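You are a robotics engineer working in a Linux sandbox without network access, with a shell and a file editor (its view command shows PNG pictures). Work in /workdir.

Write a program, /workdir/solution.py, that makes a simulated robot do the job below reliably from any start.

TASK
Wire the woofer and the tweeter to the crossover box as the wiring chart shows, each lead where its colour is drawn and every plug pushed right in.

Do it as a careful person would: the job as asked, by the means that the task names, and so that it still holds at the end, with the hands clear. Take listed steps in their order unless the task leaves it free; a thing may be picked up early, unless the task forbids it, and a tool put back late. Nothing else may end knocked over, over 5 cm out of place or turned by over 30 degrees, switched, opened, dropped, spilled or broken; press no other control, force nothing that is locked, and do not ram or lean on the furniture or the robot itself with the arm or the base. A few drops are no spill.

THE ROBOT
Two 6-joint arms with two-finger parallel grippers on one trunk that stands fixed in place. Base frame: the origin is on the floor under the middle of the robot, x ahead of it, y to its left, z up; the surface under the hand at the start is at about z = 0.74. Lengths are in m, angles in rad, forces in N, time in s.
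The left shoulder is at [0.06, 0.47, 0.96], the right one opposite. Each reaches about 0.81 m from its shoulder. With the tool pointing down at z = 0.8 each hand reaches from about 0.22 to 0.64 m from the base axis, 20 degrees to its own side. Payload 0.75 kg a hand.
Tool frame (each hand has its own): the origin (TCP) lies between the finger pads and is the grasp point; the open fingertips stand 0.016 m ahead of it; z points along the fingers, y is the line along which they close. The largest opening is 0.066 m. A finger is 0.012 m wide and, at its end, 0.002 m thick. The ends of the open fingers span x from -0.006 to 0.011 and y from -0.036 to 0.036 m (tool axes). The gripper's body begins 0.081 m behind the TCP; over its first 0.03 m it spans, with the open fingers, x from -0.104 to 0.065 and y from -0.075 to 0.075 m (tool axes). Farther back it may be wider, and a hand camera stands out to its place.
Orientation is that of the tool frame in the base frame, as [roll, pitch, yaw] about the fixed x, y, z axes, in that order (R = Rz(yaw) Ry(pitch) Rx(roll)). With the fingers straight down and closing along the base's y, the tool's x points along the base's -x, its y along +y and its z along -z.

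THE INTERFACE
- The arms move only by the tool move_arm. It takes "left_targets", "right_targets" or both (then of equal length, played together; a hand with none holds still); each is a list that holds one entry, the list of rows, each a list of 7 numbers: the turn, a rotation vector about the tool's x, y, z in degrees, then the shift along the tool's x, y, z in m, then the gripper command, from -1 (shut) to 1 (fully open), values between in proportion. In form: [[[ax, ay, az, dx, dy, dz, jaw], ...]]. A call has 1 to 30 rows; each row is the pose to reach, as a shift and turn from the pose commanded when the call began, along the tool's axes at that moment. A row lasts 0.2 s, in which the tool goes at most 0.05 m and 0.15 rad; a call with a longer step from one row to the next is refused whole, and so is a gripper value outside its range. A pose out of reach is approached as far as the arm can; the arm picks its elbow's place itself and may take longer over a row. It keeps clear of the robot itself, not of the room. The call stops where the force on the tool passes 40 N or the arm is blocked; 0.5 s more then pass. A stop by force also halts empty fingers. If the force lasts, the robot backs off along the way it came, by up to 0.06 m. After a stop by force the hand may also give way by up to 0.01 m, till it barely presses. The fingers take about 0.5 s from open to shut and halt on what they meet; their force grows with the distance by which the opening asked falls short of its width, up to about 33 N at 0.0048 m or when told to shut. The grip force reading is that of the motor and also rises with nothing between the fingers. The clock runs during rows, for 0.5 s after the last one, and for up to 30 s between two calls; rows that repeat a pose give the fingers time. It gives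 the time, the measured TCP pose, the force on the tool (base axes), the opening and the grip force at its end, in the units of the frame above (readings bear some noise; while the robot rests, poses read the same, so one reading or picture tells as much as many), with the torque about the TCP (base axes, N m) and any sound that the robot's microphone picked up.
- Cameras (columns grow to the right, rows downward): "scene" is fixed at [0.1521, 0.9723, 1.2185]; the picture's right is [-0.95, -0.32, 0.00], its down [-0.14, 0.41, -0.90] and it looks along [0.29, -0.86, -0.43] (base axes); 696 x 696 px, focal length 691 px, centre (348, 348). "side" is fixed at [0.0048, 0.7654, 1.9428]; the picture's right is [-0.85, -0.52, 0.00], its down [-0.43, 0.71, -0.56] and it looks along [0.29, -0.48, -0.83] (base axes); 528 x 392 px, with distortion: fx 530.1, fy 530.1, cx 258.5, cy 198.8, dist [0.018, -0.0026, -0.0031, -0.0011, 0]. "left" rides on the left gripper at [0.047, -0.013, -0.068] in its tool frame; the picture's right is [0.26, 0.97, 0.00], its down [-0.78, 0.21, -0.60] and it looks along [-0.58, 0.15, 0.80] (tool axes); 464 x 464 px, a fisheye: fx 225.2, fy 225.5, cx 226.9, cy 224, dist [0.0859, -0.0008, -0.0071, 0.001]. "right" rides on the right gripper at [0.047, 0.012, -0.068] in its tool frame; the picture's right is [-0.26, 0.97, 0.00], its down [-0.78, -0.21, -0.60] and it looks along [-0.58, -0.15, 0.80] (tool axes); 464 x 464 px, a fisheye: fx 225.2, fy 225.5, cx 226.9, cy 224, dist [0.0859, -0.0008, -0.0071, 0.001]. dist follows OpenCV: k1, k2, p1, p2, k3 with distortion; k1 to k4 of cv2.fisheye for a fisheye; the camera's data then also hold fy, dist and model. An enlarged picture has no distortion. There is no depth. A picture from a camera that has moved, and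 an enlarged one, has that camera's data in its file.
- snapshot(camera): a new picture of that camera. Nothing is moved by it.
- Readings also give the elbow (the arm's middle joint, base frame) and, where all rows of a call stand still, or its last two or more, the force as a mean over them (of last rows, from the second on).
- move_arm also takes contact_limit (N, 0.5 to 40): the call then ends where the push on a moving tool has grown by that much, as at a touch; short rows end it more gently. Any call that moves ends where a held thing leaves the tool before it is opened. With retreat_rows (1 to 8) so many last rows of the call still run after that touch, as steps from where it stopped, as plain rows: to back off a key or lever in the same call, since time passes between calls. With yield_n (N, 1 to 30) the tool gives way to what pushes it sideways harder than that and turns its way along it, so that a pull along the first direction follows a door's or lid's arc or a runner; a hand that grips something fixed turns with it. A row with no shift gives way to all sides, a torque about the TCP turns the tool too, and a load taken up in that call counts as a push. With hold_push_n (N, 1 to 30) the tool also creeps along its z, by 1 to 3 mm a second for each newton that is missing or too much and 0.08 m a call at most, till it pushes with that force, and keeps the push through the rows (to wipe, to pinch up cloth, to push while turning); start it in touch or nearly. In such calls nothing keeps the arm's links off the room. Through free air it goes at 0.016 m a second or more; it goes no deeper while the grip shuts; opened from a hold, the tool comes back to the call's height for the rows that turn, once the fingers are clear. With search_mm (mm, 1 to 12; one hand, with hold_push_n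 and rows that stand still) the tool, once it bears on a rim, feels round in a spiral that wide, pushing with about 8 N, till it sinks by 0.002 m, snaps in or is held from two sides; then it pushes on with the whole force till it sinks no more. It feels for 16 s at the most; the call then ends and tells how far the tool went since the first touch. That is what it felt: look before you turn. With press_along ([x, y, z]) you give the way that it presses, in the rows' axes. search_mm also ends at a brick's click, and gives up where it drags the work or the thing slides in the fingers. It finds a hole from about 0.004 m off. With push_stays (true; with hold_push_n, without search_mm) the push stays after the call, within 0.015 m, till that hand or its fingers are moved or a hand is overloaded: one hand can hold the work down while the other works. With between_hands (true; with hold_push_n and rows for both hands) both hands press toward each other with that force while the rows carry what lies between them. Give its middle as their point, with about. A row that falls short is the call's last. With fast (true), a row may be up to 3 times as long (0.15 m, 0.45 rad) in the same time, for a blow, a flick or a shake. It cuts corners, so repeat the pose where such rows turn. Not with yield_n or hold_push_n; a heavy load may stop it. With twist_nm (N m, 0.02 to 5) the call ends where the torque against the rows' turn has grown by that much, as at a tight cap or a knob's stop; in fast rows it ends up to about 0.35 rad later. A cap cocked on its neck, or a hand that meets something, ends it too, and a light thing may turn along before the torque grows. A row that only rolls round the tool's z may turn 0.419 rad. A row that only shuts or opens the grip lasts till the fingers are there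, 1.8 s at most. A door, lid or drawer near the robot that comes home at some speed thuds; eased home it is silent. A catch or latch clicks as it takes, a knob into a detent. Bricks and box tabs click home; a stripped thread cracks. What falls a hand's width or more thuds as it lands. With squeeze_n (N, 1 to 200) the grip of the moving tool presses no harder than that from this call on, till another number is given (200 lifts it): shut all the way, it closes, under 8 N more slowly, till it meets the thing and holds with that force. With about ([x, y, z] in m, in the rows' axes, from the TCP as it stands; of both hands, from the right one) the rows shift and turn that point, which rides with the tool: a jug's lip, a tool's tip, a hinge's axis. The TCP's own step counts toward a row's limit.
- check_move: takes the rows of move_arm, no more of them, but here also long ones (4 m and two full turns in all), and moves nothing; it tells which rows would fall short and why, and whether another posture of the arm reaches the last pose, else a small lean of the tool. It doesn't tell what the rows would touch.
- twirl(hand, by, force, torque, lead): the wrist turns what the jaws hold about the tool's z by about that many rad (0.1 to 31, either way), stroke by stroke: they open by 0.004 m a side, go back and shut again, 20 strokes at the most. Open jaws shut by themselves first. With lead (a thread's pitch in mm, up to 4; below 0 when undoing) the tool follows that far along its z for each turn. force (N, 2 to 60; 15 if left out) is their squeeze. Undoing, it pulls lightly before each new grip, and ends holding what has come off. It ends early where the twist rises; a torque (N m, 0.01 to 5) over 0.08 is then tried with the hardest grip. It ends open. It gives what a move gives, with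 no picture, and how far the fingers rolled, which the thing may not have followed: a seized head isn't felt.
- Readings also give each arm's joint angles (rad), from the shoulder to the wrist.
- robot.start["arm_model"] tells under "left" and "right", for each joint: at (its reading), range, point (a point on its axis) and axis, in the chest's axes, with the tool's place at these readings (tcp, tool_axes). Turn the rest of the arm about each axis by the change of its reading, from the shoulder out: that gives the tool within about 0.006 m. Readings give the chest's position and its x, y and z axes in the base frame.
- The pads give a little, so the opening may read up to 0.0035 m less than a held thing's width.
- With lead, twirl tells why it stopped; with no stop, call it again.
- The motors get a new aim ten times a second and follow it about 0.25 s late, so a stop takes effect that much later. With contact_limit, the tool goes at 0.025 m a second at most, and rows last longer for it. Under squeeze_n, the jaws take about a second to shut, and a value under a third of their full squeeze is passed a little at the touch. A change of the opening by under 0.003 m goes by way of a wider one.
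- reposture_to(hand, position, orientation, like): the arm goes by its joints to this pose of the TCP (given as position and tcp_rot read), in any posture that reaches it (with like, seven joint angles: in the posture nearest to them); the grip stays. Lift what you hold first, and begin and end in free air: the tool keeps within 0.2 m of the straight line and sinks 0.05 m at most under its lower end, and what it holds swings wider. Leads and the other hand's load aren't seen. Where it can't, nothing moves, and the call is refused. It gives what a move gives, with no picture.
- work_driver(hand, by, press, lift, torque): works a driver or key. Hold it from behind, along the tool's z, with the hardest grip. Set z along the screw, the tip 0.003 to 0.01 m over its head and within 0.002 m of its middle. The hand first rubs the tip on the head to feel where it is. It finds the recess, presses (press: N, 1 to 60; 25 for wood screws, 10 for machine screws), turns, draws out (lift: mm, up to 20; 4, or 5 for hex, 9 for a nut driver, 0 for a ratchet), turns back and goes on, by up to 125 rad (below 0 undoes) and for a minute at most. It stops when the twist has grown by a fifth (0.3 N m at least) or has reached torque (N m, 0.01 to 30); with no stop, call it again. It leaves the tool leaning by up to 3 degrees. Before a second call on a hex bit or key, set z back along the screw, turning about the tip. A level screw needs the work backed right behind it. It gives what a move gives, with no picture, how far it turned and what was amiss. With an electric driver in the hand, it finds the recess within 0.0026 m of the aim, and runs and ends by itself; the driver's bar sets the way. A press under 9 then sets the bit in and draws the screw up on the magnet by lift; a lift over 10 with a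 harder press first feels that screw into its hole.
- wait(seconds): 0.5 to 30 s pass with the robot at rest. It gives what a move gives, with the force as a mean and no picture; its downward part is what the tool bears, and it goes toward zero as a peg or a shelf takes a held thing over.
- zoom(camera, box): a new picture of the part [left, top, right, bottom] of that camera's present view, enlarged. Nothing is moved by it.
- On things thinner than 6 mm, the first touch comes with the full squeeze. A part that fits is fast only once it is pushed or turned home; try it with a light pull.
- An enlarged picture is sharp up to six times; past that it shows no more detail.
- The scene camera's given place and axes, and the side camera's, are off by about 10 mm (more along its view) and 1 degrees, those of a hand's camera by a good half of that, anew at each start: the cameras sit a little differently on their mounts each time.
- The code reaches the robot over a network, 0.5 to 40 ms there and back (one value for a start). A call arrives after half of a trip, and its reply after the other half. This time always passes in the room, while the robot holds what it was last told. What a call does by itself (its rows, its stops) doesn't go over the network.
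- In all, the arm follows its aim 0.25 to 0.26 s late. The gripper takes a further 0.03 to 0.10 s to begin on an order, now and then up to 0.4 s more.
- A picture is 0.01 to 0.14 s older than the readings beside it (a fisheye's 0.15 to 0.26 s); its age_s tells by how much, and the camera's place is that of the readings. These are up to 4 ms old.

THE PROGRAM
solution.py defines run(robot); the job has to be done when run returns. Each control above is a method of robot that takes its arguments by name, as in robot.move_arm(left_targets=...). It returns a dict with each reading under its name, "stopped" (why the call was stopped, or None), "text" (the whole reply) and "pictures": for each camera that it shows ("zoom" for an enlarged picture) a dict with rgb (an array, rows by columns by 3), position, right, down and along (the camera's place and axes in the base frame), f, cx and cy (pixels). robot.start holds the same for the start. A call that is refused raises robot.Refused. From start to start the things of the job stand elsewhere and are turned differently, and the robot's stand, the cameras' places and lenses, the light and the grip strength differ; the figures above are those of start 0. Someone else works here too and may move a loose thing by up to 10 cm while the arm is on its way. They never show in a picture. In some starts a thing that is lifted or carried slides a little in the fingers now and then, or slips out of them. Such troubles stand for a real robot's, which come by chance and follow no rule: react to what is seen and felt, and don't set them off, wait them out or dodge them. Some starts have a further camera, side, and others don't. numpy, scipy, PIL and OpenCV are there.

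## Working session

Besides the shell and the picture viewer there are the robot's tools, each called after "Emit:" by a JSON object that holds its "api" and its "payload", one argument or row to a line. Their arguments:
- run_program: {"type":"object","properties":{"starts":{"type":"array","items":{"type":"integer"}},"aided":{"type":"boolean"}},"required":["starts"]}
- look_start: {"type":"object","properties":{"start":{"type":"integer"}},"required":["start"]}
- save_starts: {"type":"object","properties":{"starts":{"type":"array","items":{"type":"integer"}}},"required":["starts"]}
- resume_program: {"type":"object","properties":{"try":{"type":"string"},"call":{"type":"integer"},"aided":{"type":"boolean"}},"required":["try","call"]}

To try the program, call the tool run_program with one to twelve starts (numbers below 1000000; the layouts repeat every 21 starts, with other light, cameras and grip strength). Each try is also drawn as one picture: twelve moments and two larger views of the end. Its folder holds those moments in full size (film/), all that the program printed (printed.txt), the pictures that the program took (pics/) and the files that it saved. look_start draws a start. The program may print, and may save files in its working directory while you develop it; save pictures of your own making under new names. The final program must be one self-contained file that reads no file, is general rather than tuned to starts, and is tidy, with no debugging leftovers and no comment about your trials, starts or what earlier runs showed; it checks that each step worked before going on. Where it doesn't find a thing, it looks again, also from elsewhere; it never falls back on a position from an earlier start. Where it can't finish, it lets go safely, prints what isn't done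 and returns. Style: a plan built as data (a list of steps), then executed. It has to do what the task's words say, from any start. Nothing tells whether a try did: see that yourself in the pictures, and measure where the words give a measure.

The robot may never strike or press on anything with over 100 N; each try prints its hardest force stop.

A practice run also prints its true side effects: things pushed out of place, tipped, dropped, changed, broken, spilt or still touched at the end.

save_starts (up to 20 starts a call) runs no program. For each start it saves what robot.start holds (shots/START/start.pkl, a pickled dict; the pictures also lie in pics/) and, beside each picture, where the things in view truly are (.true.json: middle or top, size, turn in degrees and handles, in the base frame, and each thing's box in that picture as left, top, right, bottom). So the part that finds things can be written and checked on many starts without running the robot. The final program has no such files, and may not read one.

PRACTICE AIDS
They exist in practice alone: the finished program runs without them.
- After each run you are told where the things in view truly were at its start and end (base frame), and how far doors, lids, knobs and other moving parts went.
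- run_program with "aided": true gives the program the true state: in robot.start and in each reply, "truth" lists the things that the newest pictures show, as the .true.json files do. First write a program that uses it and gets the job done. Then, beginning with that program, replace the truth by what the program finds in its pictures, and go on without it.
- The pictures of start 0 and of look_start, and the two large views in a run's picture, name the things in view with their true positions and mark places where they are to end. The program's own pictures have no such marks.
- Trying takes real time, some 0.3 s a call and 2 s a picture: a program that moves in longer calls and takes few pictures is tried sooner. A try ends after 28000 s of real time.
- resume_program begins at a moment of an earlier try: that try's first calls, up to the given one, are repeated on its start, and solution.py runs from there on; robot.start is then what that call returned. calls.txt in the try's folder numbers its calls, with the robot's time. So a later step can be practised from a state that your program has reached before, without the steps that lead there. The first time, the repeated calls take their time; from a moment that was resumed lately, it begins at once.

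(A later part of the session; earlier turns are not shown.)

```bash
cd /workdir; sed -n 900,1300p solution.py
```

```text
                 np.linspace(bend[-1], ends[1], 40)]
    return apply(plugged, np.c_[line.real, line.imag * np.copysign(1, end[1]), np.zeros(len(line))])


def lead_line(first, second):
    """Where a lead with its plugs at these poses will lie, seen from above."""
    low, high = sorted((first, second), key=lambda T: T[2, 3])
    curve, length = (swung_curve, 0.39) if high[2, 3] - low[2, 3] > 0.02 else (even_curve, 0.37)
    for bulge in np.arange(0.05, 0.3, 0.005):
        line = curve(high, low, bulge)
        if np.linalg.norm(np.diff(line, axis=0), axis=1).sum() > length:
            break
    pins = [np.linspace(end, end + TAIL * unit(end - behind), 6) for end, behind in (line[:2], line[:-3:-1])]
    return np.concatenate([line, *pins])[:, :2]


def clearance(plug, lines):
    """How far the middle of a plug is from the nearest of these lines."""
    return min((np.linalg.norm(line - plug[:2, 3], axis=1).min() for line in lines), default=1.0)


def nearness(plug, lines, reach):
    return np.exp(-(clearance(plug, lines) / reach) ** 2)


def wiring_order(chart, lies, goals):
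    """The sockets in the order in which the leads get least in the way of the plugs still to be taken."""
    ends = {colour: [index for index in range(8) if chart[index] == colour] for colour in COLOURS}

    @cache
    def hindrance(index, colour, placed):
        line = lead_line(*(goals[end] if end in placed else lies[end] for end in ends[colour]))
        near = partial(nearness, lies[index], [line])
        in_loop = cv2.pointPolygonTest(cv2.convexHull(np.float32(line)), tuple(lies[index][:2, 3]), False) > 0
        if len(placed) < 2:
            return 1.2 * near(0.04) + 0.35 * in_loop if placed else 0.5 * near(0.015)
        stretch = max(0, sum(apart(goals[index], goals[end]) for end in placed) - 0.25)
        return np.tanh(2.2 * near(0.035)) + 15 * stretch * in_loop

    @cache
    def best(done):
        choices = []
        for rank, index in enumerate(sorted(set(range(8)) - done)):
            cost = 0.02 * rank + sum(hindrance(index, colour, done & frozenset(ends[colour]))
                                     for colour in COLOURS if colour != chart[index])
            for twin in set(ends[chart[index]]) - done - {index}:
                uncrossed = (goals[index][1, 3] - lies[twin][1, 3]) * np.sign(twin - index)
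                cost += 3 * max(0, apart(goals[index], lies[twin]) - 0.22) + 1.5 * np.clip(1 - uncrossed / 0.06, 0, 1.5)
            later, order = best(done | {index})
            choices.append((cost + later, [index] + order))
        return min(choices, default=(0, []))

    return best(frozenset())[1]


# ---------------------------------------------------------------- the job

CLEAR = TABLE + 0.125
NAMES = [box + pole for box in ("woofer", "LOW", "HIGH", "tweeter") for pole in (" +", " -")]
CROSSOVER = (1, 2)
HALF_FRONTS = (0.08, 0.066, 0.066, 0.08)
BOX_TOP = 0.05
LIKELY = 0.58  # the score from which a plug counts as found
# Where the pin is aimed, to the left of and above a socket's middle, one try after the other.
AIMS = MM * np.array([[0, 0.4], [0, 1.4], [0, 0.4], [0, 2.6], [-1.5, 0.4], [1.5, 0.4], [0, -1.4]])
# The rows from which the hands look the table over: x, the pitch in degrees, and the places to either side.
SWEEPS = ((0.31, 12, (0.06, 0.24, 0.42)), (0.38, 20, (0.0, 0.15, 0.33)), (0.27, 2, (0.13, 0.33, 0.53)))
PATIENCE = 3000  # s after which no step is repeated


class Job:
    """What is known of the bench, and the things that the robot does there. Sockets count from 0 at the left."""

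    def __init__(self, robot):
        self.robot = robot
        self.arms = [Arm(robot, "left"), Arm(robot, "right")]
        self.working = None
        self.hold = None
        self.pairs = []
        self.chart = None
        self.loose = {colour: [] for colour in COLOURS}  # (score, pose) of the plugs on the table, the surest first
        self.missed = []  # where a plug was thought to lie and did not
        self.gaps = {}  # for each socket with a plug in it, how much of the pin shows
        self.begun = set()  # the sockets at which a plug has been pushed
        self.fumbles = Counter()
        self.grips_tried = Counter()
        self.presses = Counter()
        self.snags = Counter()
        self.crossings = Counter()
        self.laid = []  # where plugs have been laid down

    # ------------------------------------------------------------ the bench as known

    @property
    def time(self):
        return max(arm.reply["t"] for arm in self.arms)

    def socket(self, index):
        return self.pairs[index // 2] @ pose((0, SOCKET_SIDE * (1 - 2 * (index % 2)), 0))

    def plugged(self, index):
        """The pose of the plug that sticks in a socket."""
        return self.socket(index) @ pose((-self.gaps[index], 0, 0)) @ SEATED

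    def plugged_solids(self):
        return [apply(self.plugged(index), solid * [1.05, 1.3, 1.3])
                for index in self.gaps for solid in PLUG_SOLIDS[:2]]

    def is_home(self, index):
        """Whether a plug is right in. One that has been pressed home again gets the benefit of the doubt."""
        return self.gaps.get(index, PIN) < (1.1 if self.presses[index] else 0.65) * MM

    def sticks_out(self, index):
        return index in self.gaps and not self.is_home(index)

    def open_sockets(self, colour):
        return [index for index in range(8) if self.chart[index] == colour and index not in self.gaps]

    def ends(self, colour):
        """The poses of a lead's plugs, as far as they are known."""
        return ([self.plugged(index) for index in self.gaps if self.chart[index] == colour]
                + [plug for score, plug in self.loose[colour] if score >= LIKELY])

    def on_bench(self, points, margin=2 * MM):
        """Which points lie on the open table, at least so far before the boxes."""
        free = (np.abs(points[:, 1]) < 0.65) & (points[:, 0] > 0.15)
        for pair in self.pairs:
            local = apply(inv(pair), points)
            free &= (local[:, 0] < -margin) | (np.abs(local[:, 1]) > 0.11 + margin)
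        return free & (points[:, 0] < max(pair[0, 3] for pair in self.pairs) + 0.06)

    def room(self, points):
        """The least distance from these points to the boxes."""
        gaps = []
        for pair, half in zip(self.pairs, HALF_FRONTS):
            x, y, z = apply(inv(pair), points).T
            gaps.append(np.max([-x, np.abs(y) - half, z - BOX_TOP], 0).min())
        return min(gaps)

    # ------------------------------------------------------------ choosing holds and places

    def socket_holds(self, index):
        """For each arm and pitch, the easiest way to push a plug into a socket; the easier ones of these."""
        holds = []
        for arm in self.arms:
            for pitch in np.array([16, 21, 26, 31, 37]) * DEG:
                in_hand, choices = plug_in_hand(pitch), []
                for lean in np.array([0, 10, 20, 28]) * DEG * -arm.outward:
                    pushed = self.socket(index) @ pose((15 * MM, 0, 0), (lean, 0, 0)) @ SEATED @ inv(in_hand)
                    strain = max(arm.strain(shifted(pushed, by)) for by in ((0, 0, 0), (-0.03, 0, 0.075)))
                    choices.append(Hold(strain + 1.2 * pitch ** 2 + 2 * lean ** 2, arm, index, in_hand, lean))
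                holds.append(easiest(choices))
        return [hold for hold in holds if hold.cost < easiest(holds).cost + 0.9]

    def best_hold(self, plug, holds, skews=(-24, -12, 12, 24)):
        """Of these holds, the easiest when the plug has first to be taken from where it lies."""
        others = [other for colour in COLOURS for other in self.ends(colour) if 1e-6 < apart(other, plug) < 0.1]
        fixed = [self.plugged(index) @ pose((x, 0, 0)) for index in self.gaps for x in (4 * MM, -14 * MM)
                 if apart(self.plugged(index), plug) < 0.15]
        ways = [(0, AJAR, 0), (0, 17 * MM, 0.25)] + [(skew * DEG, AJAR, (skew / 45) ** 2) for skew in skews]
        choices = []
        for hold in holds:
            for skew, opening, cost in ways:
                choice = replace(hold, skew=skew, opening=opening)
                tool = choice.tool_at(plug)
                points = hand_points(tool, opening)
                room = min(self.room(points), room_by_plugs(points, fixed))
                choice.cost += cost + 2 * max(0, 1 - room / (4 * MM)) ** 2
                choice.cost += 0.3 * np.clip(1 - room_by_plugs(points, others) / (3 * MM), 0, 2) ** 2
                if not choices or choice.cost < easiest(choices).cost:
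                    choice.cost += 0.7 * max(hold.arm.strain(drawn_up(tool, height)) for height in (0, 0.08)) ** 1.5
                    choices.append(choice)
        return easiest(choices)

    def moving_hold(self, plug, index):
        """A hold on the barrel, the sleeve, the pin or the cable by which to move a plug; each time another one."""
        holds = {}
        for back in np.array([2, 10, 20, -22, 34]) * MM:
            choices = [Hold(pitch ** 2, arm, index, plug_in_hand(pitch, back))
                       for arm in self.arms for pitch in np.array([3, 16, 26, 37]) * DEG]
            holds[back] = self.best_hold(plug, choices, skews=(-24, 24) * int(back == 2 * MM))
        back = min(holds, key=lambda back: holds[back].cost + 15 * abs(back) + 0.7 * self.grips_tried[index, back])
        self.grips_tried[index, back] += 1
        return holds[back]

    def free_spot(self, hold, foreseen):
        """A place for the plug in the hand, handy for its socket and clear of other leads, present and foreseen."""
        colour, here = self.chart[hold.index], (hold.arm.tool @ hold.plug)[:3, 3]
        lines = [lead_line(*self.ends(other)) for other in COLOURS if other != colour and len(self.ends(other)) == 2]
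        others = [plug for other in COLOURS if other != colour for _, plug in self.loose[other]]
        side, holds = 1 if hold.index == self.chart.index(colour) else -1, self.socket_holds(hold.index)

        def rough_cost(spot):
            cost = 2 * np.linalg.norm(spot[:2, 3] - here[:2]) + 2 * apart(spot, self.socket(hold.index))
            cost += 1.5 * nearness(spot, foreseen, 0.035) + sum(0.6 * nearness(spot, [line], 0.025) for line in lines)
            cost += sum(0.3 * np.exp(-(apart(spot, tried) / 0.04) ** 2) for tried in self.laid)
            for twin in self.ends(colour):
                cost += 30 * (max(0, apart(spot, twin) - 0.25) + max(0, 0.04 - side * (spot[1, 3] - twin[1, 3])))
            return cost + hold.arm.strain(shifted(spot @ inv(hold.taken), (0, 0, 0.06)))

        def full_cost(spot):
            own = [lead_line(spot, twin) for twin in self.ends(colour)]
            covering = sum(0.6 * nearness(plug, own, 0.03) for plug in others)
            return rough_cost(spot) + covering + self.best_hold(spot, holds, skews=()).cost

        places = grid(self.socket(hold.index)[0, 3] + np.arange(-8, 0) * 0.022, here[1] + span(0.18, 0.02),
                      [TABLE + HALF_WIDTH])
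        places = places[self.on_bench(places, 0.065) & ~self.on_bench(places, 0.125)]
        spots = sorted((level(place, yaw) for place in places for yaw in span(20 * DEG, 20 * DEG)), key=rough_cost)
        return min(spots[:40], key=full_cost, default=lying(hold.arm.tool @ hold.taken))

    # ------------------------------------------------------------ getting about

    def park(self, arm):
        arm.travel(hand_pose((0.32, 0.44 * arm.outward, 0.97), pitch=10 * DEG), CLEAR + 0.03, FULL_OPENING)

    def use(self, arm):
        """Makes room for this arm."""
        if self.working not in (None, arm):
            self.park(self.working)
        self.working = arm
        return arm

    def clear_hands(self):
        if self.working:
            self.park(self.working)
        self.working = None

    def let_go(self):
        """After a trouble: leaves the plug in its socket or lays it down, and lifts the open hand."""
        arm, hold = self.working, self.hold
        if arm is None:
            return
        try:
            if hold:
                arm.grip(0)
                if arm.opening > 2 * MM and not (hold.index in self.gaps and self.tip()[0] > 7 * MM):
                    self.gaps.pop(hold.index, None)
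                    self.lay_down()
        finally:
            self.hold = None
            arm.grip(max(AJAR, arm.opening))
            arm.go(shifted(arm.tool, (-0.008, 0, max(0.01, CLEAR - arm.tool[2, 3]))), pace=0.02)

    # ------------------------------------------------------------ looking round

    def calibrate_cameras(self):
        for arm in self.arms:
            self.park(arm)
            for turn in (25, -50, 0):
                picture = self.robot.snapshot(camera=arm.side)["pictures"][arm.side]
                mount = calibrate_mount(picture, arm.mount, arm.opening)
                if mount is not None:
                    arm.mount = mount
                    break
                arm.go(arm.tool @ pose(turn=(0, 0, turn * DEG)))
            else:
                raise Trouble(f"the {arm.side} camera does not show its fingers")

    def find_boxes(self):
        sightings = []
        for x, places in ((0.36, (0.29, 0.07)), (0.33, (0.4, 0.17))):
            for arm in self.arms:
                for y in np.multiply(places, arm.outward):
                    self.use(arm).travel(hand_pose((x, y, 0.88), pitch=42 * DEG), CLEAR, FULL_OPENING)
                    for side in (0.075, -0.075):
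                        view = arm.look(np.array([0.52, y + side, TABLE + SOCKET_HEIGHT]), 0.26)
                        sightings += [Sighting(arm, fit) for fit in find_pairs(view)]
            if len(group_sightings(sightings)) == 4:
                break
        else:
            raise Trouble("the four pairs of sockets are not all in sight")
        self.pairs = calibrate(self.arms, sightings)
        for arm in self.arms[::-1]:
            for pair in self.pairs[::-arm.outward]:
                spot = pair @ hand_pose((-0.085, 0, 0.05), pitch=22 * DEG)
                if arm.strain(spot) < 1:
                    self.use(arm).travel(spot, CLEAR)
                    sightings += [Sighting(arm, fit) for fit in find_pairs(arm.look(pair[:3, 3] - (0, 0, 0.01), 0.14))]
        self.pairs = calibrate(self.arms, sightings)
        if len(self.pairs) != 4 or abs(apart(*self.pairs[1:3]) - 0.128) > 0.012:
            raise Trouble("the sockets seen are not those of a crossover between two speakers")

    def read_wiring(self):
        crossover = upright((self.pairs[1] + self.pairs[2]) / 2)
        for arm in sorted(self.arms, key=lambda arm: -arm.outward * crossover[1, 3]):
            for back, yaw in ((0.14, 0), (0.2, 8), (0.2, -8)):
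                spot = hand_pose((-back, -0.02 * arm.outward, 0.14), (yaw - 5 * arm.outward) * DEG, 35 * DEG)
                self.use(arm).travel(crossover @ spot, CLEAR, FULL_OPENING)
                self.chart = read_chart(arm.look(apply(crossover, (0.25, 0, 0.13)), 0.48), crossover)
                if self.chart:
                    return
        raise Trouble("the wiring chart could not be read")

    def doubt(self, colour, plug):
        """What speaks against a plug there: it was missed there, or would lie in a box, far aside or off its lead."""
        aside = plug[0, 3] < 0.22 or not self.pairs[3][1, 3] - 0.15 < plug[1, 3] < self.pairs[0][1, 3] + 0.15
        in_box = self.room(plug[None, :3, 3]) < 3.5 * MM
        too_far = any(apart(plug, self.plugged(index)) > CABLE_LENGTH + 0.06
                      for index in self.gaps if self.chart[index] == colour)
        return 0.1 * sum(apart(plug, spot) < 0.02 for spot in self.missed) + 0.2 * (aside or in_box) + too_far

    def note_plugs(self, view, colours):
        """Adds what a view shows to the loose plugs."""
        view.hidden += hull_mask(view, self.plugged_solids(), 1)
        found = find_plugs(view, colours, self.on_bench)
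        for colour in colours:
            fresh = [(score - self.doubt(colour, fit.pose), lying(fit.pose))
                     for seen, score, fit in found if seen == colour]
            kept = []
            for score, plug in sorted(fresh + self.loose[colour], key=lambda entry: -entry[0]):
                offsets = [apply(inv(other), plug[:3, 3]) for _, other in kept]
                if score > 0.45 and all(np.linalg.norm(offset / (3, 1, 1)) > 0.011 for offset in offsets):
                    kept.append((score, plug))
            self.loose[colour] = kept[:len(self.open_sockets(colour))]

    def find_leads(self, colours=tuple(COLOURS), near=0.5):
        """Looks the table over, beginning near that y, till the loose plugs of these colours are found."""

        def lacking(sure):
            return [c for c in colours if sum(score > sure for score, _ in self.loose[c]) < len(self.open_sockets(c))]

        self.loose.update({colour: [] for colour in colours})
        for x, pitch, places in SWEEPS:
            for y in sorted(set(places) | set(np.negative(places)), key=lambda y: abs(y - near)):
                arm = self.use(self.arms[int(y < 0)])
                arm.travel(hand_pose((x, y, 0.92), pitch=pitch * DEG), CLEAR, FULL_OPENING)
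                self.note_plugs(arm.look(), lacking(0.8))
                if not lacking(0.65):
                    break
            if not lacking(LIKELY):
                return
        if lacking(0):
            self.missed.clear()
            raise Trouble(f"not all {' and '.join(lacking(0))} plugs are in sight")

    def plug_for(self, index):
        """Where the plug for a socket lies: of a lead's two, the left one goes to the left socket."""
        colour = self.chart[index]
        if len(self.loose[colour]) < len(self.open_sockets(colour)):
            self.find_leads([colour], self.socket(index)[1, 3])
        plugs = sorted((plug for _, plug in self.loose[colour]), key=lambda T: -T[1, 3])
        return plugs[self.open_sockets(colour).index(index)]

    def seek_pair(self, view, own, reach):
        """The pose in a view of the pair with this number, within reach of where it was; None if it does not show."""
        pair, near, far, view = self.pairs[own], reach < 0.01, reach > 0.1, copy(view)
        plugs = self.plugged_solids()
        if self.hold:
            in_hand = [apply(self.hold.arm.tool @ self.hold.plug, solid) for solid in PLUG_SOLIDS]
            view.hidden = view.hidden + hull_mask(view, in_hand, 2)
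        if near:
            view.hidden = view.hidden + hull_mask(view, plugs, 2)
        steps = span(reach, 1.5 * MM if near else 2.5 * MM)
        moves = grid(steps, steps, span(2 * MM * near, 2 * MM), span(0 if near else min(8 * reach, 0.4), 5 * DEG))
        poses = np.array([pair @ level(move[:3], move[3]) for move in moves])
        scores = pair_scores(view, poses)
        if far and own in CROSSOVER:
            scores += 0.5 * pair_scores(view, poses @ inv(pair) @ self.pairs[3 - own])
        guess = poses[np.argmax(scores)]
        if not near:
            view.hidden = view.hidden + hull_mask(view, [apply(guess @ inv(pair), solid) for solid in plugs])
        fit = fit_pair(view, guess, [5 * MM, 5 * MM, 2 * MM, 0.5 * DEG, 0.5 * DEG, 2 * DEG])
        plain = fit.share > 0.6 and fit.good.sum() >= (22 if fit.share >= (0.7 if far else 0.85) else 45)
        as_known = fit.share > 0.4 and fit.good.sum() >= 22 and scores.max() > 0.35 and apart(pair, fit.pose) < 2 * MM
        within = np.abs(apply(inv(pair), fit.pose[:3, 3])).max() < reach + 4 * MM
        return fit.pose if (plain and within) or as_known else None

    def sight_pair(self, arm, index):
        """Finds the pair with this socket again, from farther off if need be, and goes with it if it has moved."""
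        own, known = index // 2, list(self.pairs)
        stand = inv(upright(self.pairs[own])) @ arm.tool
        for back, reach, size in ((0, 8 * MM, 0.125), (0.015, 20 * MM, 0.18), (0.1, 0.11, 0.36), (0.01, 8 * MM, 0.14)):
            pair = self.pairs[own]
            if back:
                arm.travel(shifted(upright(pair) @ stand, (-back, 0, min(back, 0.04))), CLEAR)
            view = arm.look(apply(pair, (-0.008, 0, -0.008)), size)
            found = self.seek_pair(view, own, reach)
            if found is not None:
                if own in CROSSOVER:
                    self.pairs[3 - own] = upright(found) @ inv(upright(pair)) @ self.pairs[3 - own]
                self.pairs[own] = found
                if reach < 0.1:
                    return view
        self.pairs = known
        raise Trouble(f"the socket {NAMES[index]} is not in sight")

    def measure_gap(self, view, index):
        """Notes how much of the pin still shows at a socket, or that no plug is in it. Its lead may pull it askew."""
        view.hidden += hull_mask(view, [apply(self.socket(index), ring(0, 12.5))])
        track = partial(track_plug, view, self.chart[index], self.socket(index) @ SEATED, pin=False)
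        depths, spread = np.arange(-14, 2) * MM, [10 * MM, 0.4 * MM, 0.4 * MM, 10 * DEG, 1.5 * DEG, 1.5 * DEG]
        fit = best_fit(track(grid(firsts, [0], [0]), [(0, 0, 0)], spread) for firsts in ([0], depths))
        if fit.share < 0.85:
            askew = track(grid(depths, span(3 * MM, MM), [0]), grid([0], [0], span(8 * DEG, 4 * DEG)),
                          [10 * MM, 2 * MM, 0.4 * MM, 10 * DEG, 1.5 * DEG, 5 * DEG])
            fit = askew if askew.share > fit.share + 0.08 else fit
        if fit.share > 0.55:
            self.gaps[index] = max(0, -fit.change[0])
        elif fit.share < 0.3 or self.sticks_out(index):
            self.gaps.pop(index, None)
```

```bash
cd /workdir; sed -n 1300,1680p solution.py
```

```text
            self.gaps.pop(index, None)

    def inspect(self, *indices):
        """Looks at sockets of one pair from above."""
        hold = easiest(self.socket_holds(indices[0]))
        spot = self.socket(indices[0]) @ pose(turn=(hold.lean, 0, 0)) @ SEATED @ inv(hold.plug)
        aside = np.mean([self.socket(index)[:3, 3] for index in indices], 0) - self.socket(indices[0])[:3, 3]
        self.use(hold.arm).travel(shifted(spot, aside + (-0.006, 0, 0.07)), CLEAR, FULL_OPENING)
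        view = self.sight_pair(hold.arm, indices[0])
        for index in indices:
            self.measure_gap(view, index)

    # ------------------------------------------------------------ taking a plug

    def look_down(self, taker, plug, aside):
        """Looks down at a plug from so far to its side, if possible with the hand that is to take it."""
        facing = level(plug[:3, 3], np.clip(yaw_of(plug), -0.7, 0.7))
        spots = [(arm, facing @ hand_pose((-0.08 * pitch, aside, 0.115), pitch=pitch), pitch)
                 for arm in self.arms for pitch in np.array([16, 26, 37]) * DEG]
        arm, spot, _ = min(spots, key=lambda s: s[0].strain(s[1]) + 0.7 * (s[0] is not taker) + s[2] ** 2)
        if arm.strain(spot) < 4:
            self.use(arm).travel(spot, CLEAR, FULL_OPENING)
            self.note_plugs(arm.look(plug[:3, 3], 0.26), [colour for colour in COLOURS if self.open_sockets(colour)])

    def come_over(self, index):
        """Brings a hand over the plug for a socket, and gives the plug's pose as seen from there."""
        colour, holds = self.chart[index], self.socket_holds(index)
        for _ in range(4):
            plug = self.plug_for(index)
            taker = self.best_hold(plug, holds).arm
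            self.loose = {c: [(min(score, LIKELY), T) for score, T in found if apart(T, plug) > 0.05]
                          for c, found in self.loose.items()}
            for aside in (0, 0.07, -0.07):
                self.look_down(taker, plug, aside)
                if len(self.ends(colour)) == 2:
                    break
            if all(apart(T, plug) > 0.03 for _, T in self.loose[colour]):
                self.missed.append(plug)
            elif len(self.loose[colour]) == len(self.open_sockets(colour)) and apart(self.plug_for(index), plug) < 0.03:
                return self.plug_for(index)
        raise Trouble(f"the {colour} plug could not be made out")

    def follow_plug(self, arm, colour, plug, reach):
        """The pose of a plug on the table, and its close view. It may lie tilted, turned or under another lead."""
        view = arm.look(plug[:3, 3], 0.075 + 2 * reach)
        near = (grid(span(reach, MM), span(reach, MM), [0]), grid([0], [0], span(9 * DEG, 3 * DEG)),
                [reach, reach, 1.2 * MM, 3 * DEG, 1.5 * DEG, 6 * DEG])
        fit = track_plug(view, colour, plug, *near)
        if fit.share < 0.75:
            wide = track_plug(view, colour, lying(plug),
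                              grid(span(12 * MM, 1.5 * MM), span(12 * MM, 1.5 * MM), [0, 4 * MM]),
                              grid([0], span(14 * DEG, 7 * DEG), span(30 * DEG, 5 * DEG)),
                              [12 * MM, 12 * MM, 3 * MM, 3 * DEG, 10 * DEG, 20 * DEG])
            fit = wide if wide.share > fit.share + 0.08 else fit
        if fit.share < 0.62:
            between_leads = copy(view)
            between_leads.hidden = view.hidden + cv2.dilate(other_leads(view, colour), np.ones((7, 7), np.uint8))
            covered = track_plug(between_leads, colour, plug, *near)
            fit = covered if covered.share > 0.65 and covered.good.sum() >= 9 else fit
        if fit.share < 0.5:
            raise Trouble(f"the {colour} plug is not where it lay")
        return fit.pose, view

    def way_back(self, view, plug, index):
        """The shift that gets a plug out from under other leads, short of drawing a plugged one taut."""
        length = np.clip(plug[0, 3] - self.socket(index)[0, 3] + 0.21, 0, 0.048)
        points = MM * np.r_[grid(span(36, 1), [0], [4]), grid(np.arange(-10, 0), span(10, 2), [4])]
        pixels, ahead = view.project(apply(plug, points)), points[:, 0] > 8 * MM
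        for colour in {self.chart[other] for other in self.gaps} - {self.chart[index]}:
            slack = CABLE_LENGTH - sum(apart(plug, end @ pose((-TAIL, 0, 0))) for end in self.ends(colour))
            shows = np.nan_to_num(sample(view.tint(colour) * (view.hidden < 0.5), pixels))
            if slack > 0 and shows[~ahead].max() >= max(0.5, shows[ahead].max()):
                length = min(length, max(0, slack - 0.03) / 1.6)
        return -length * (plug[:3, 0] if plug[0, 0] > 0.5 else np.eye(3)[0])

    def grasp(self, plug, hold):
        """Takes a plug off the table. The fingers come down shut, so that no other lead gets between them."""
        arm, colour = self.use(hold.arm), self.chart[hold.index]
        if hold.cost > 4:
            raise Trouble(f"no hand can take the {colour} plug as it lies")
        arm.travel(drawn_up(hold.tool_at(plug), 0.07), CLEAR, 2 * MM)
        arm.go(drawn_up(hold.tool_at(plug), 0.019), pace=0.015, rest=1)
        arm.grip(hold.opening)
        seen, view = self.follow_plug(arm, colour, plug, 8 * MM)
        arm.go(drawn_up(hold.tool_at(lying(seen)), 0.014), rest=2 * (hold.opening < AJAR))
        for _ in range(4):
            tool, sag = hold.tool_at(lying(seen)), arm.sag
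            if abs(yaw_of(inv(plug) @ seen)) > 12 * DEG and self.room(hand_points(tool, hold.opening)) < 0:
                raise Trouble(f"the {colour} plug has been turned")
            arm.go(tool, pace=0.007, free=False)
            landed = arm.force[2] > 6
            if landed:
                arm.relax(sag)
            seen, view = self.follow_plug(arm, colour, seen, 4 * MM)
            miss = (inv(lying(seen)) @ arm.tool @ hold.taken)[:3, 3]
            if np.all(np.abs(miss) < MM * np.array([2.5, 2.5, 3.5 if landed else 1.8])):
                break
        if np.abs(miss).max() > 5 * MM:
            raise Trouble(f"the fingers do not get round the {colour} plug")
        self.hold, hold.plug = hold, squared_up(inv(arm.tool) @ seen)
        arm.grip(0)
        if arm.opening < 2 * MM:
            raise Trouble(f"the fingers have missed the {colour} plug")
        self.loose[colour] = [entry for entry in self.loose[colour] if entry[1] is not plug]
        back = self.way_back(view, lying(seen), hold.index)
        corners = [shifted(arm.tool, share * back + (0, 0, up))
                   for share, up in ((0.12, 0.004), (0.85, 0.008), (1, 0.045))]
        arm.go(corners[0], pace=0.012, rest=0, gain=0, free=False)
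        self.carry(corners[1:], pace=0.012)

    def put_down(self, spot):
        arm, colour = self.hold.arm, self.chart[self.hold.index]
        tool = spot @ inv(self.hold.taken)
        arm.go(shifted(tool, (0, 0, np.clip(arm.tool[2, 3] - tool[2, 3], 0.005, 0.03))), rest=1)
        arm.go(shifted(tool, (0, 0, 2 * MM)), pace=0.008, rest=0)
        self.hold = None
        self.loose[colour] = (self.loose[colour] + [(LIKELY, spot)])[:len(self.open_sockets(colour))]
        arm.grip(AJAR)
        arm.go(drawn_up(arm.tool, 0.05), pace=0.015, rest=0)

    def carry(self, corners, pace=0.03):
        """Carries the plug in the hand a little at a time. If a lead pulls at it, goes back and puts it down."""
        hold, arm, path = self.hold, self.hold.arm, [self.hold.arm.tool]
        for corner in corners:
            if not np.allclose(corner, path[-1]):
                path += between(path[-1], corner, 0.025, 0.4)
        for count, tool in enumerate(path[1:]):
            arm.go(tool, pace=pace, rest=0, free=False)
            if arm.tug > 4 + 1.5 * self.snags[hold.index]:
                self.snags[hold.index] += 1
                passed = [T for T in path[:count] if self.on_bench((T @ hold.taken)[None, :3, 3], 0.06)]
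                slack = (path[:1] + passed)[-1]
                arm.go(slack, free=False)
                self.put_down(lying(slack @ hold.taken))
                raise Trouble(f"a lead pulls at the {self.chart[hold.index]} plug")

    def lay_down(self, foreseen=()):
        """Lays the plug in the hand at a free place."""
        hold, arm = self.hold, self.hold.arm
        if self.tip()[0] > -0.03:
            arm.go(arm.tool @ pose(-0.035 * hold.plug[:3, 0]), pace=0.012, rest=0)
        spot = self.free_spot(hold, foreseen)
        self.laid.append(spot)
        self.carry(arm.route(spot @ inv(hold.taken), TABLE + 0.085))
        self.put_down(spot)

    def check_hold(self):
        """Sees that the plug is in the hand, and how it sits there."""
        arm, colour = self.hold.arm, self.chart[self.hold.index]
        if not 9 * MM < arm.opening < 14.5 * MM:
            raise Trouble(f"the fingers are {arm.opening / MM:.0f} mm apart, which is not the width of a plug")
        guess = arm.tool @ squared_up(self.hold.plug)
        view = arm.look(apply(guess, (3 * MM, 0, 0)), 0.07)
        fit = fit_plug(view, colour, guess, [1.5 * MM, 0.3 * MM, 0.7 * MM, 2 * DEG, 1.5 * DEG, 0.7 * DEG])
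        if fit.share < 0.75 or abs(fit.change[4]) > 2.5 * DEG:
            fit = track_plug(view, colour, guess, grid(span(8 * MM, MM), [0], span(3 * MM, MM)),
                             grid([0], span(25 * DEG, 5 * DEG), [0]),
                             [4 * MM, 0.3 * MM, 1.5 * MM, 2 * DEG, 8 * DEG, 0.7 * DEG])
        if fit.share < 0.5:
            raise Trouble(f"the {colour} plug does not show between the fingers as it should")
        if unit(fit.pose[:3, 3] - view.place[:3, 3]) @ fit.pose[:3, 0] > np.cos(18 * DEG):
            raise Trouble(f"the {colour} plug sits too steeply in the fingers")
        self.hold.plug = inv(arm.tool) @ fit.pose
        if self.crossings[self.hold.index] < 3 and covered_share(view, colour, fit.pose) > 0.33:
            self.crossings[self.hold.index] += 1
            self.fumbles[self.hold.index] = 0
            raise Trouble(f"another lead has got between the fingers with the {colour} plug")

    def take(self, index):
        """Takes the plug for a socket. One that lies badly or has just been fumbled is first laid somewhere better."""
        plug, holds = self.come_over(index), self.socket_holds(index)
        self.fumbles[index] += 1
        for moves in range(2):
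            fumbled = moves == 0 and self.fumbles[index] % 2 == 0
            if fumbled or self.best_hold(plug, holds).cost > easiest(holds).cost + 1.5 + moves:
                self.grasp(plug, self.moving_hold(plug, index))
                self.lay_down()
                plug = self.come_over(index)
        self.grasp(plug, self.best_hold(plug, holds))
        self.check_hold()
        if abs((inv(self.hold.taken) @ self.hold.plug)[0, 3]) > 7 * MM:
            raise Trouble(f"the fingers hold the {self.chart[index]} plug too near an end")
        self.fumbles[index] = 0

    # ------------------------------------------------------------ plugging in

    def tool_for(self, *tip):
        """The tool's pose that has the pin along the socket's axis, with its tip there in the socket's frame."""
        return self.socket(self.hold.index) @ pose(tip - TIP, (self.hold.lean, 0, 0)) @ inv(self.hold.plug)

    def tip(self):
        return apply(inv(self.socket(self.hold.index)) @ self.hold.arm.tool @ self.hold.plug, TIP)

    def finger_room(self, tool):
        return self.room(hand_points(tool, 2 * HALF_WIDTH))

    def run_up(self, depths, aim):
        """Steps along the axis through free air.

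        Gives the way that shoulder and elbow mostly turn meanwhile, and the force that their friction then shows.
        """
        arm, forces = self.hold.arm, {}
        for depth in depths:
            arm.go(self.tool_for(depth, *aim), pace=0.006, gain=0.7)
            forces.setdefault(tuple(arm.heading[1:3]), []).append(arm.force)
        heading = max(forces, key=lambda heading: len(forces[heading]))
        return heading, np.mean(forces[heading][-3:], 0)

    def push(self, aim, heading, drag):
        """Pushes the plug in step by step till it has snapped home, giving way sideways once the pin is in.

        Gives how much of the pin is thought to show then, or None if the pin has met the socket's rim.
        """
        arm, axes = self.hold.arm, self.socket(self.hold.index)[:3, :3]
        sag, tip, load, owed, since_snap = arm.sag, self.tip(), np.zeros(3), 0, 0
        try:
            for _ in range(30):
                entered = tip[0] > 4 * MM
                if entered and tuple(arm.heading[1:3]) == heading:
                    arm.give_way(axes @ (np.clip(load, -5, 5) * (0, 0.9, 1.3)))
                deeper = self.tool_for(tip[0] + 2.5 * MM, *(tip[1:] if entered else aim))
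                arm.go(deeper, pace=0.006, gain=0.8, free=False)
                gained, tip = self.tip()[0] - tip[0], self.tip()
                load = axes.T @ (arm.force - drag)
                owed += 2.5 * MM - gained
                since_snap += since_snap > 0 or "snap" in (arm.reply.get("heard") or "")
                if since_snap > 3 or (since_snap > 1 and load[0] < -12):
                    break
                if since_snap == 0 and tip[0] < 7 * MM and owed > (5.5 if tip[0] < 3.2 * MM else 10) * MM:
                    return None
                too_hard = load[0] < -26 or np.linalg.norm(arm.force) > (30 if tip[0] > PIN else 33)
                if too_hard or (since_snap == 0 and tip[0] > PIN + 7 * MM) or self.finger_room(arm.tool) < 0:
                    break
            return 0 if since_snap else max(2 * MM, PIN - tip[0])
        finally:
            arm.relax(sag)

    def put_in(self):
        arm, index = self.hold.arm, self.hold.index
        self.carry(arm.route(self.tool_for(-0.035, 0, 0.075), CLEAR))
        for aim in AIMS:
            arm.go(self.tool_for(-0.022, 0, 0.075), self.tool_for(0.002, 0, 0.075))
            self.sight_pair(arm, index)
            arm.go(self.tool_for(-0.024, 0, 0.065), self.tool_for(-0.03, *aim), self.tool_for(-0.02, *aim), pace=0.02)
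            self.check_hold()
            half_in = self.tool_for(PIN / 2, 0, 0)
            if self.finger_room(half_in) < 2 * MM or arm.strain(half_in) > self.hold.cost + 1:
                raise Trouble(f"the {self.chart[index]} plug has slid too far in the fingers")
            heading, drag = self.run_up(MM * np.array([-14, -9, -5, -2]), aim)
            self.begun.add(index)
            self.gaps[index] = PIN / 2
            gap = self.push(aim, heading, drag)
            if gap is not None:
                return self.leave(gap)
            arm.go(self.tool_for(-0.02, *self.tip()[1:]), pace=0.008, rest=0)
            del self.gaps[index]
        raise Trouble(f"the {self.chart[index]} plug does not find the socket {NAMES[index]}")

    def leave(self, gap):
        """Lets go of a plug in its socket, and looks how far it is in."""
        arm, index = self.hold.arm, self.hold.index
        self.hold, self.gaps[index] = None, gap
        arm.grip(AJAR)
        arm.go(shifted(arm.tool, (-0.004, 0, 0.025)), pace=0.015, rest=0)
        arm.go(shifted(arm.tool, (-0.002, 0, 0.035)), opening=FULL_OPENING, rest=3)
        self.measure_gap(self.sight_pair(arm, index), index)

    def take_in_socket(self, index):
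        """Takes hold of a plug that sticks in its socket; gives what the run-up to it has shown."""
        hold, depth = easiest(self.socket_holds(index)), PIN - self.gaps[index]
        arm, self.hold = self.use(hold.arm), hold
        arm.travel(self.tool_for(depth - 0.012, 0, 0.03), CLEAR - 0.02, AJAR, rest=1)
        arm.go(self.tool_for(depth - 0.012, 0, 0), pace=0.01, rest=0)
        heading, drag = self.run_up(depth + MM * np.array([-7, -3, 0]), (0, 0))
        hold.plug = hold.plug @ pose((depth - self.tip()[0], 0, 0))
        arm.grip(0)
        return heading, drag

    def press_home(self, index):
        self.presses[index] += 1
        gap = self.push((0, 0), *self.take_in_socket(index))
        self.leave(self.gaps[index] if gap is None else gap)

    def pull_out(self, index):
        """Draws a plug that will not go right in out again, and lays it down."""
        self.presses[index] = 0
        self.take_in_socket(index)
        self.hold.arm.go(self.tool_for(-0.02, 0, 0), pace=0.004)
        self.check_hold()
        del self.gaps[index]
        self.lay_down()

    # ------------------------------------------------------------ the steps

    def connect(self, index):
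        """Sees to it that the plug which the chart shows at a socket is right in."""
        if index in self.begun and not self.is_home(index):
            self.inspect(index)
        if self.gaps.get(index, 0) > 2 * MM and self.presses[index] >= 4:
            self.pull_out(index)
        if index not in self.gaps:
            self.take(index)
            self.put_in()
        for _ in range(2):
            if self.sticks_out(index):
                self.press_home(index)
        if not self.is_home(index):
            raise Trouble(f"the {self.chart[index]} plug is not right in the socket {NAMES[index]}")

    def foresee(self, index, earlier):
        """The lines of the other leads that get laid anew by wiring the earlier sockets."""
        ends = [self.socket(end) @ SEATED if end in (*earlier, *self.gaps) else self.plug_for(end) for end in range(8)]
        colours = {self.chart[end] for end in earlier if end not in self.gaps} - {self.chart[index]}
        return [lead_line(*(T for T, own in zip(ends, self.chart) if own == colour)) for colour in colours]

    def make_way(self, index, earlier):
        """Moves the plug for a socket aside if wiring the earlier sockets would lay a lead on it."""
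        if index in self.gaps or all(end in self.gaps for end in earlier):
            return
        plug = self.come_over(index)
        foreseen = self.foresee(index, earlier)
        if clearance(plug, foreseen) < 0.034:
            self.grasp(plug, self.moving_hold(plug, index))
            self.lay_down(foreseen)

    def wiring_steps(self):
        lies = [self.plug_for(index) for index in range(8)]
        order = wiring_order(self.chart, lies, [self.socket(index) @ SEATED for index in range(8)])

        def threatened(index, earlier):
            return clearance(lies[index], self.foresee(index, earlier)) < 0.05

        waiting = {index: order[:rank] for rank, index in enumerate(order) if threatened(index, order[:rank])}
        steps = []
        for rank, index in enumerate(order):
            for other in [other for other in waiting if threatened(other, order[:rank + 1])]:
                earlier = waiting.pop(other)
                steps.append(Step(f"the plug for {NAMES[other]} out of the way", self.make_way, (other, earlier)))
            steps.append(Step(f"the {self.chart[index]} plug in {NAMES[index]}", self.connect, (index,)))
        return steps


# ---------------------------------------------------------------- the plan

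Step = namedtuple("Step", "name action arguments", defaults=[()])


def execute(job, plan, tries):
    """Runs the steps, each up to so many times; gives those that did not work."""
    failed, troubles = [], (Trouble, job.robot.Refused, ValueError, cv2.error)
    for step in plan:
        for _ in range(tries if job.time < PATIENCE else 1):
            try:
                step.action(*step.arguments)
                break
            except troubles as trouble:
                print(f"{step.name}: {trouble}")
                try:
                    job.let_go()
                except troubles as trouble:
                    print(f"letting go: {trouble}")
        else:
            failed.append(step)
    return failed


def run(robot):
    job = Job(robot)
    survey = [Step("the hand cameras", job.calibrate_cameras), Step("the boxes", job.find_boxes),
              Step("the chart", job.read_wiring), Step("the leads", job.find_leads)]
    if not any(execute(job, [step], 3) for step in survey):
        wiring = job.wiring_steps()
        checks = [Step(f"a look at {NAMES[index][:-2]}", job.inspect, (index, index + 1)) for index in (6, 4, 2, 0)]
        for _ in range(3):
            execute(job, wiring, 4)
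            execute(job, checks, 2)
            if all(map(job.is_home, range(8))) or job.time > PATIENCE:
                break
    execute(job, [Step("the hands clear", job.clear_hands)], 2)
    undone = [NAMES[index] for index in range(8) if not job.is_home(index)]
    print("Not done: the plugs for " + ", ".join(undone) if undone else "All eight plugs are right in.")
```

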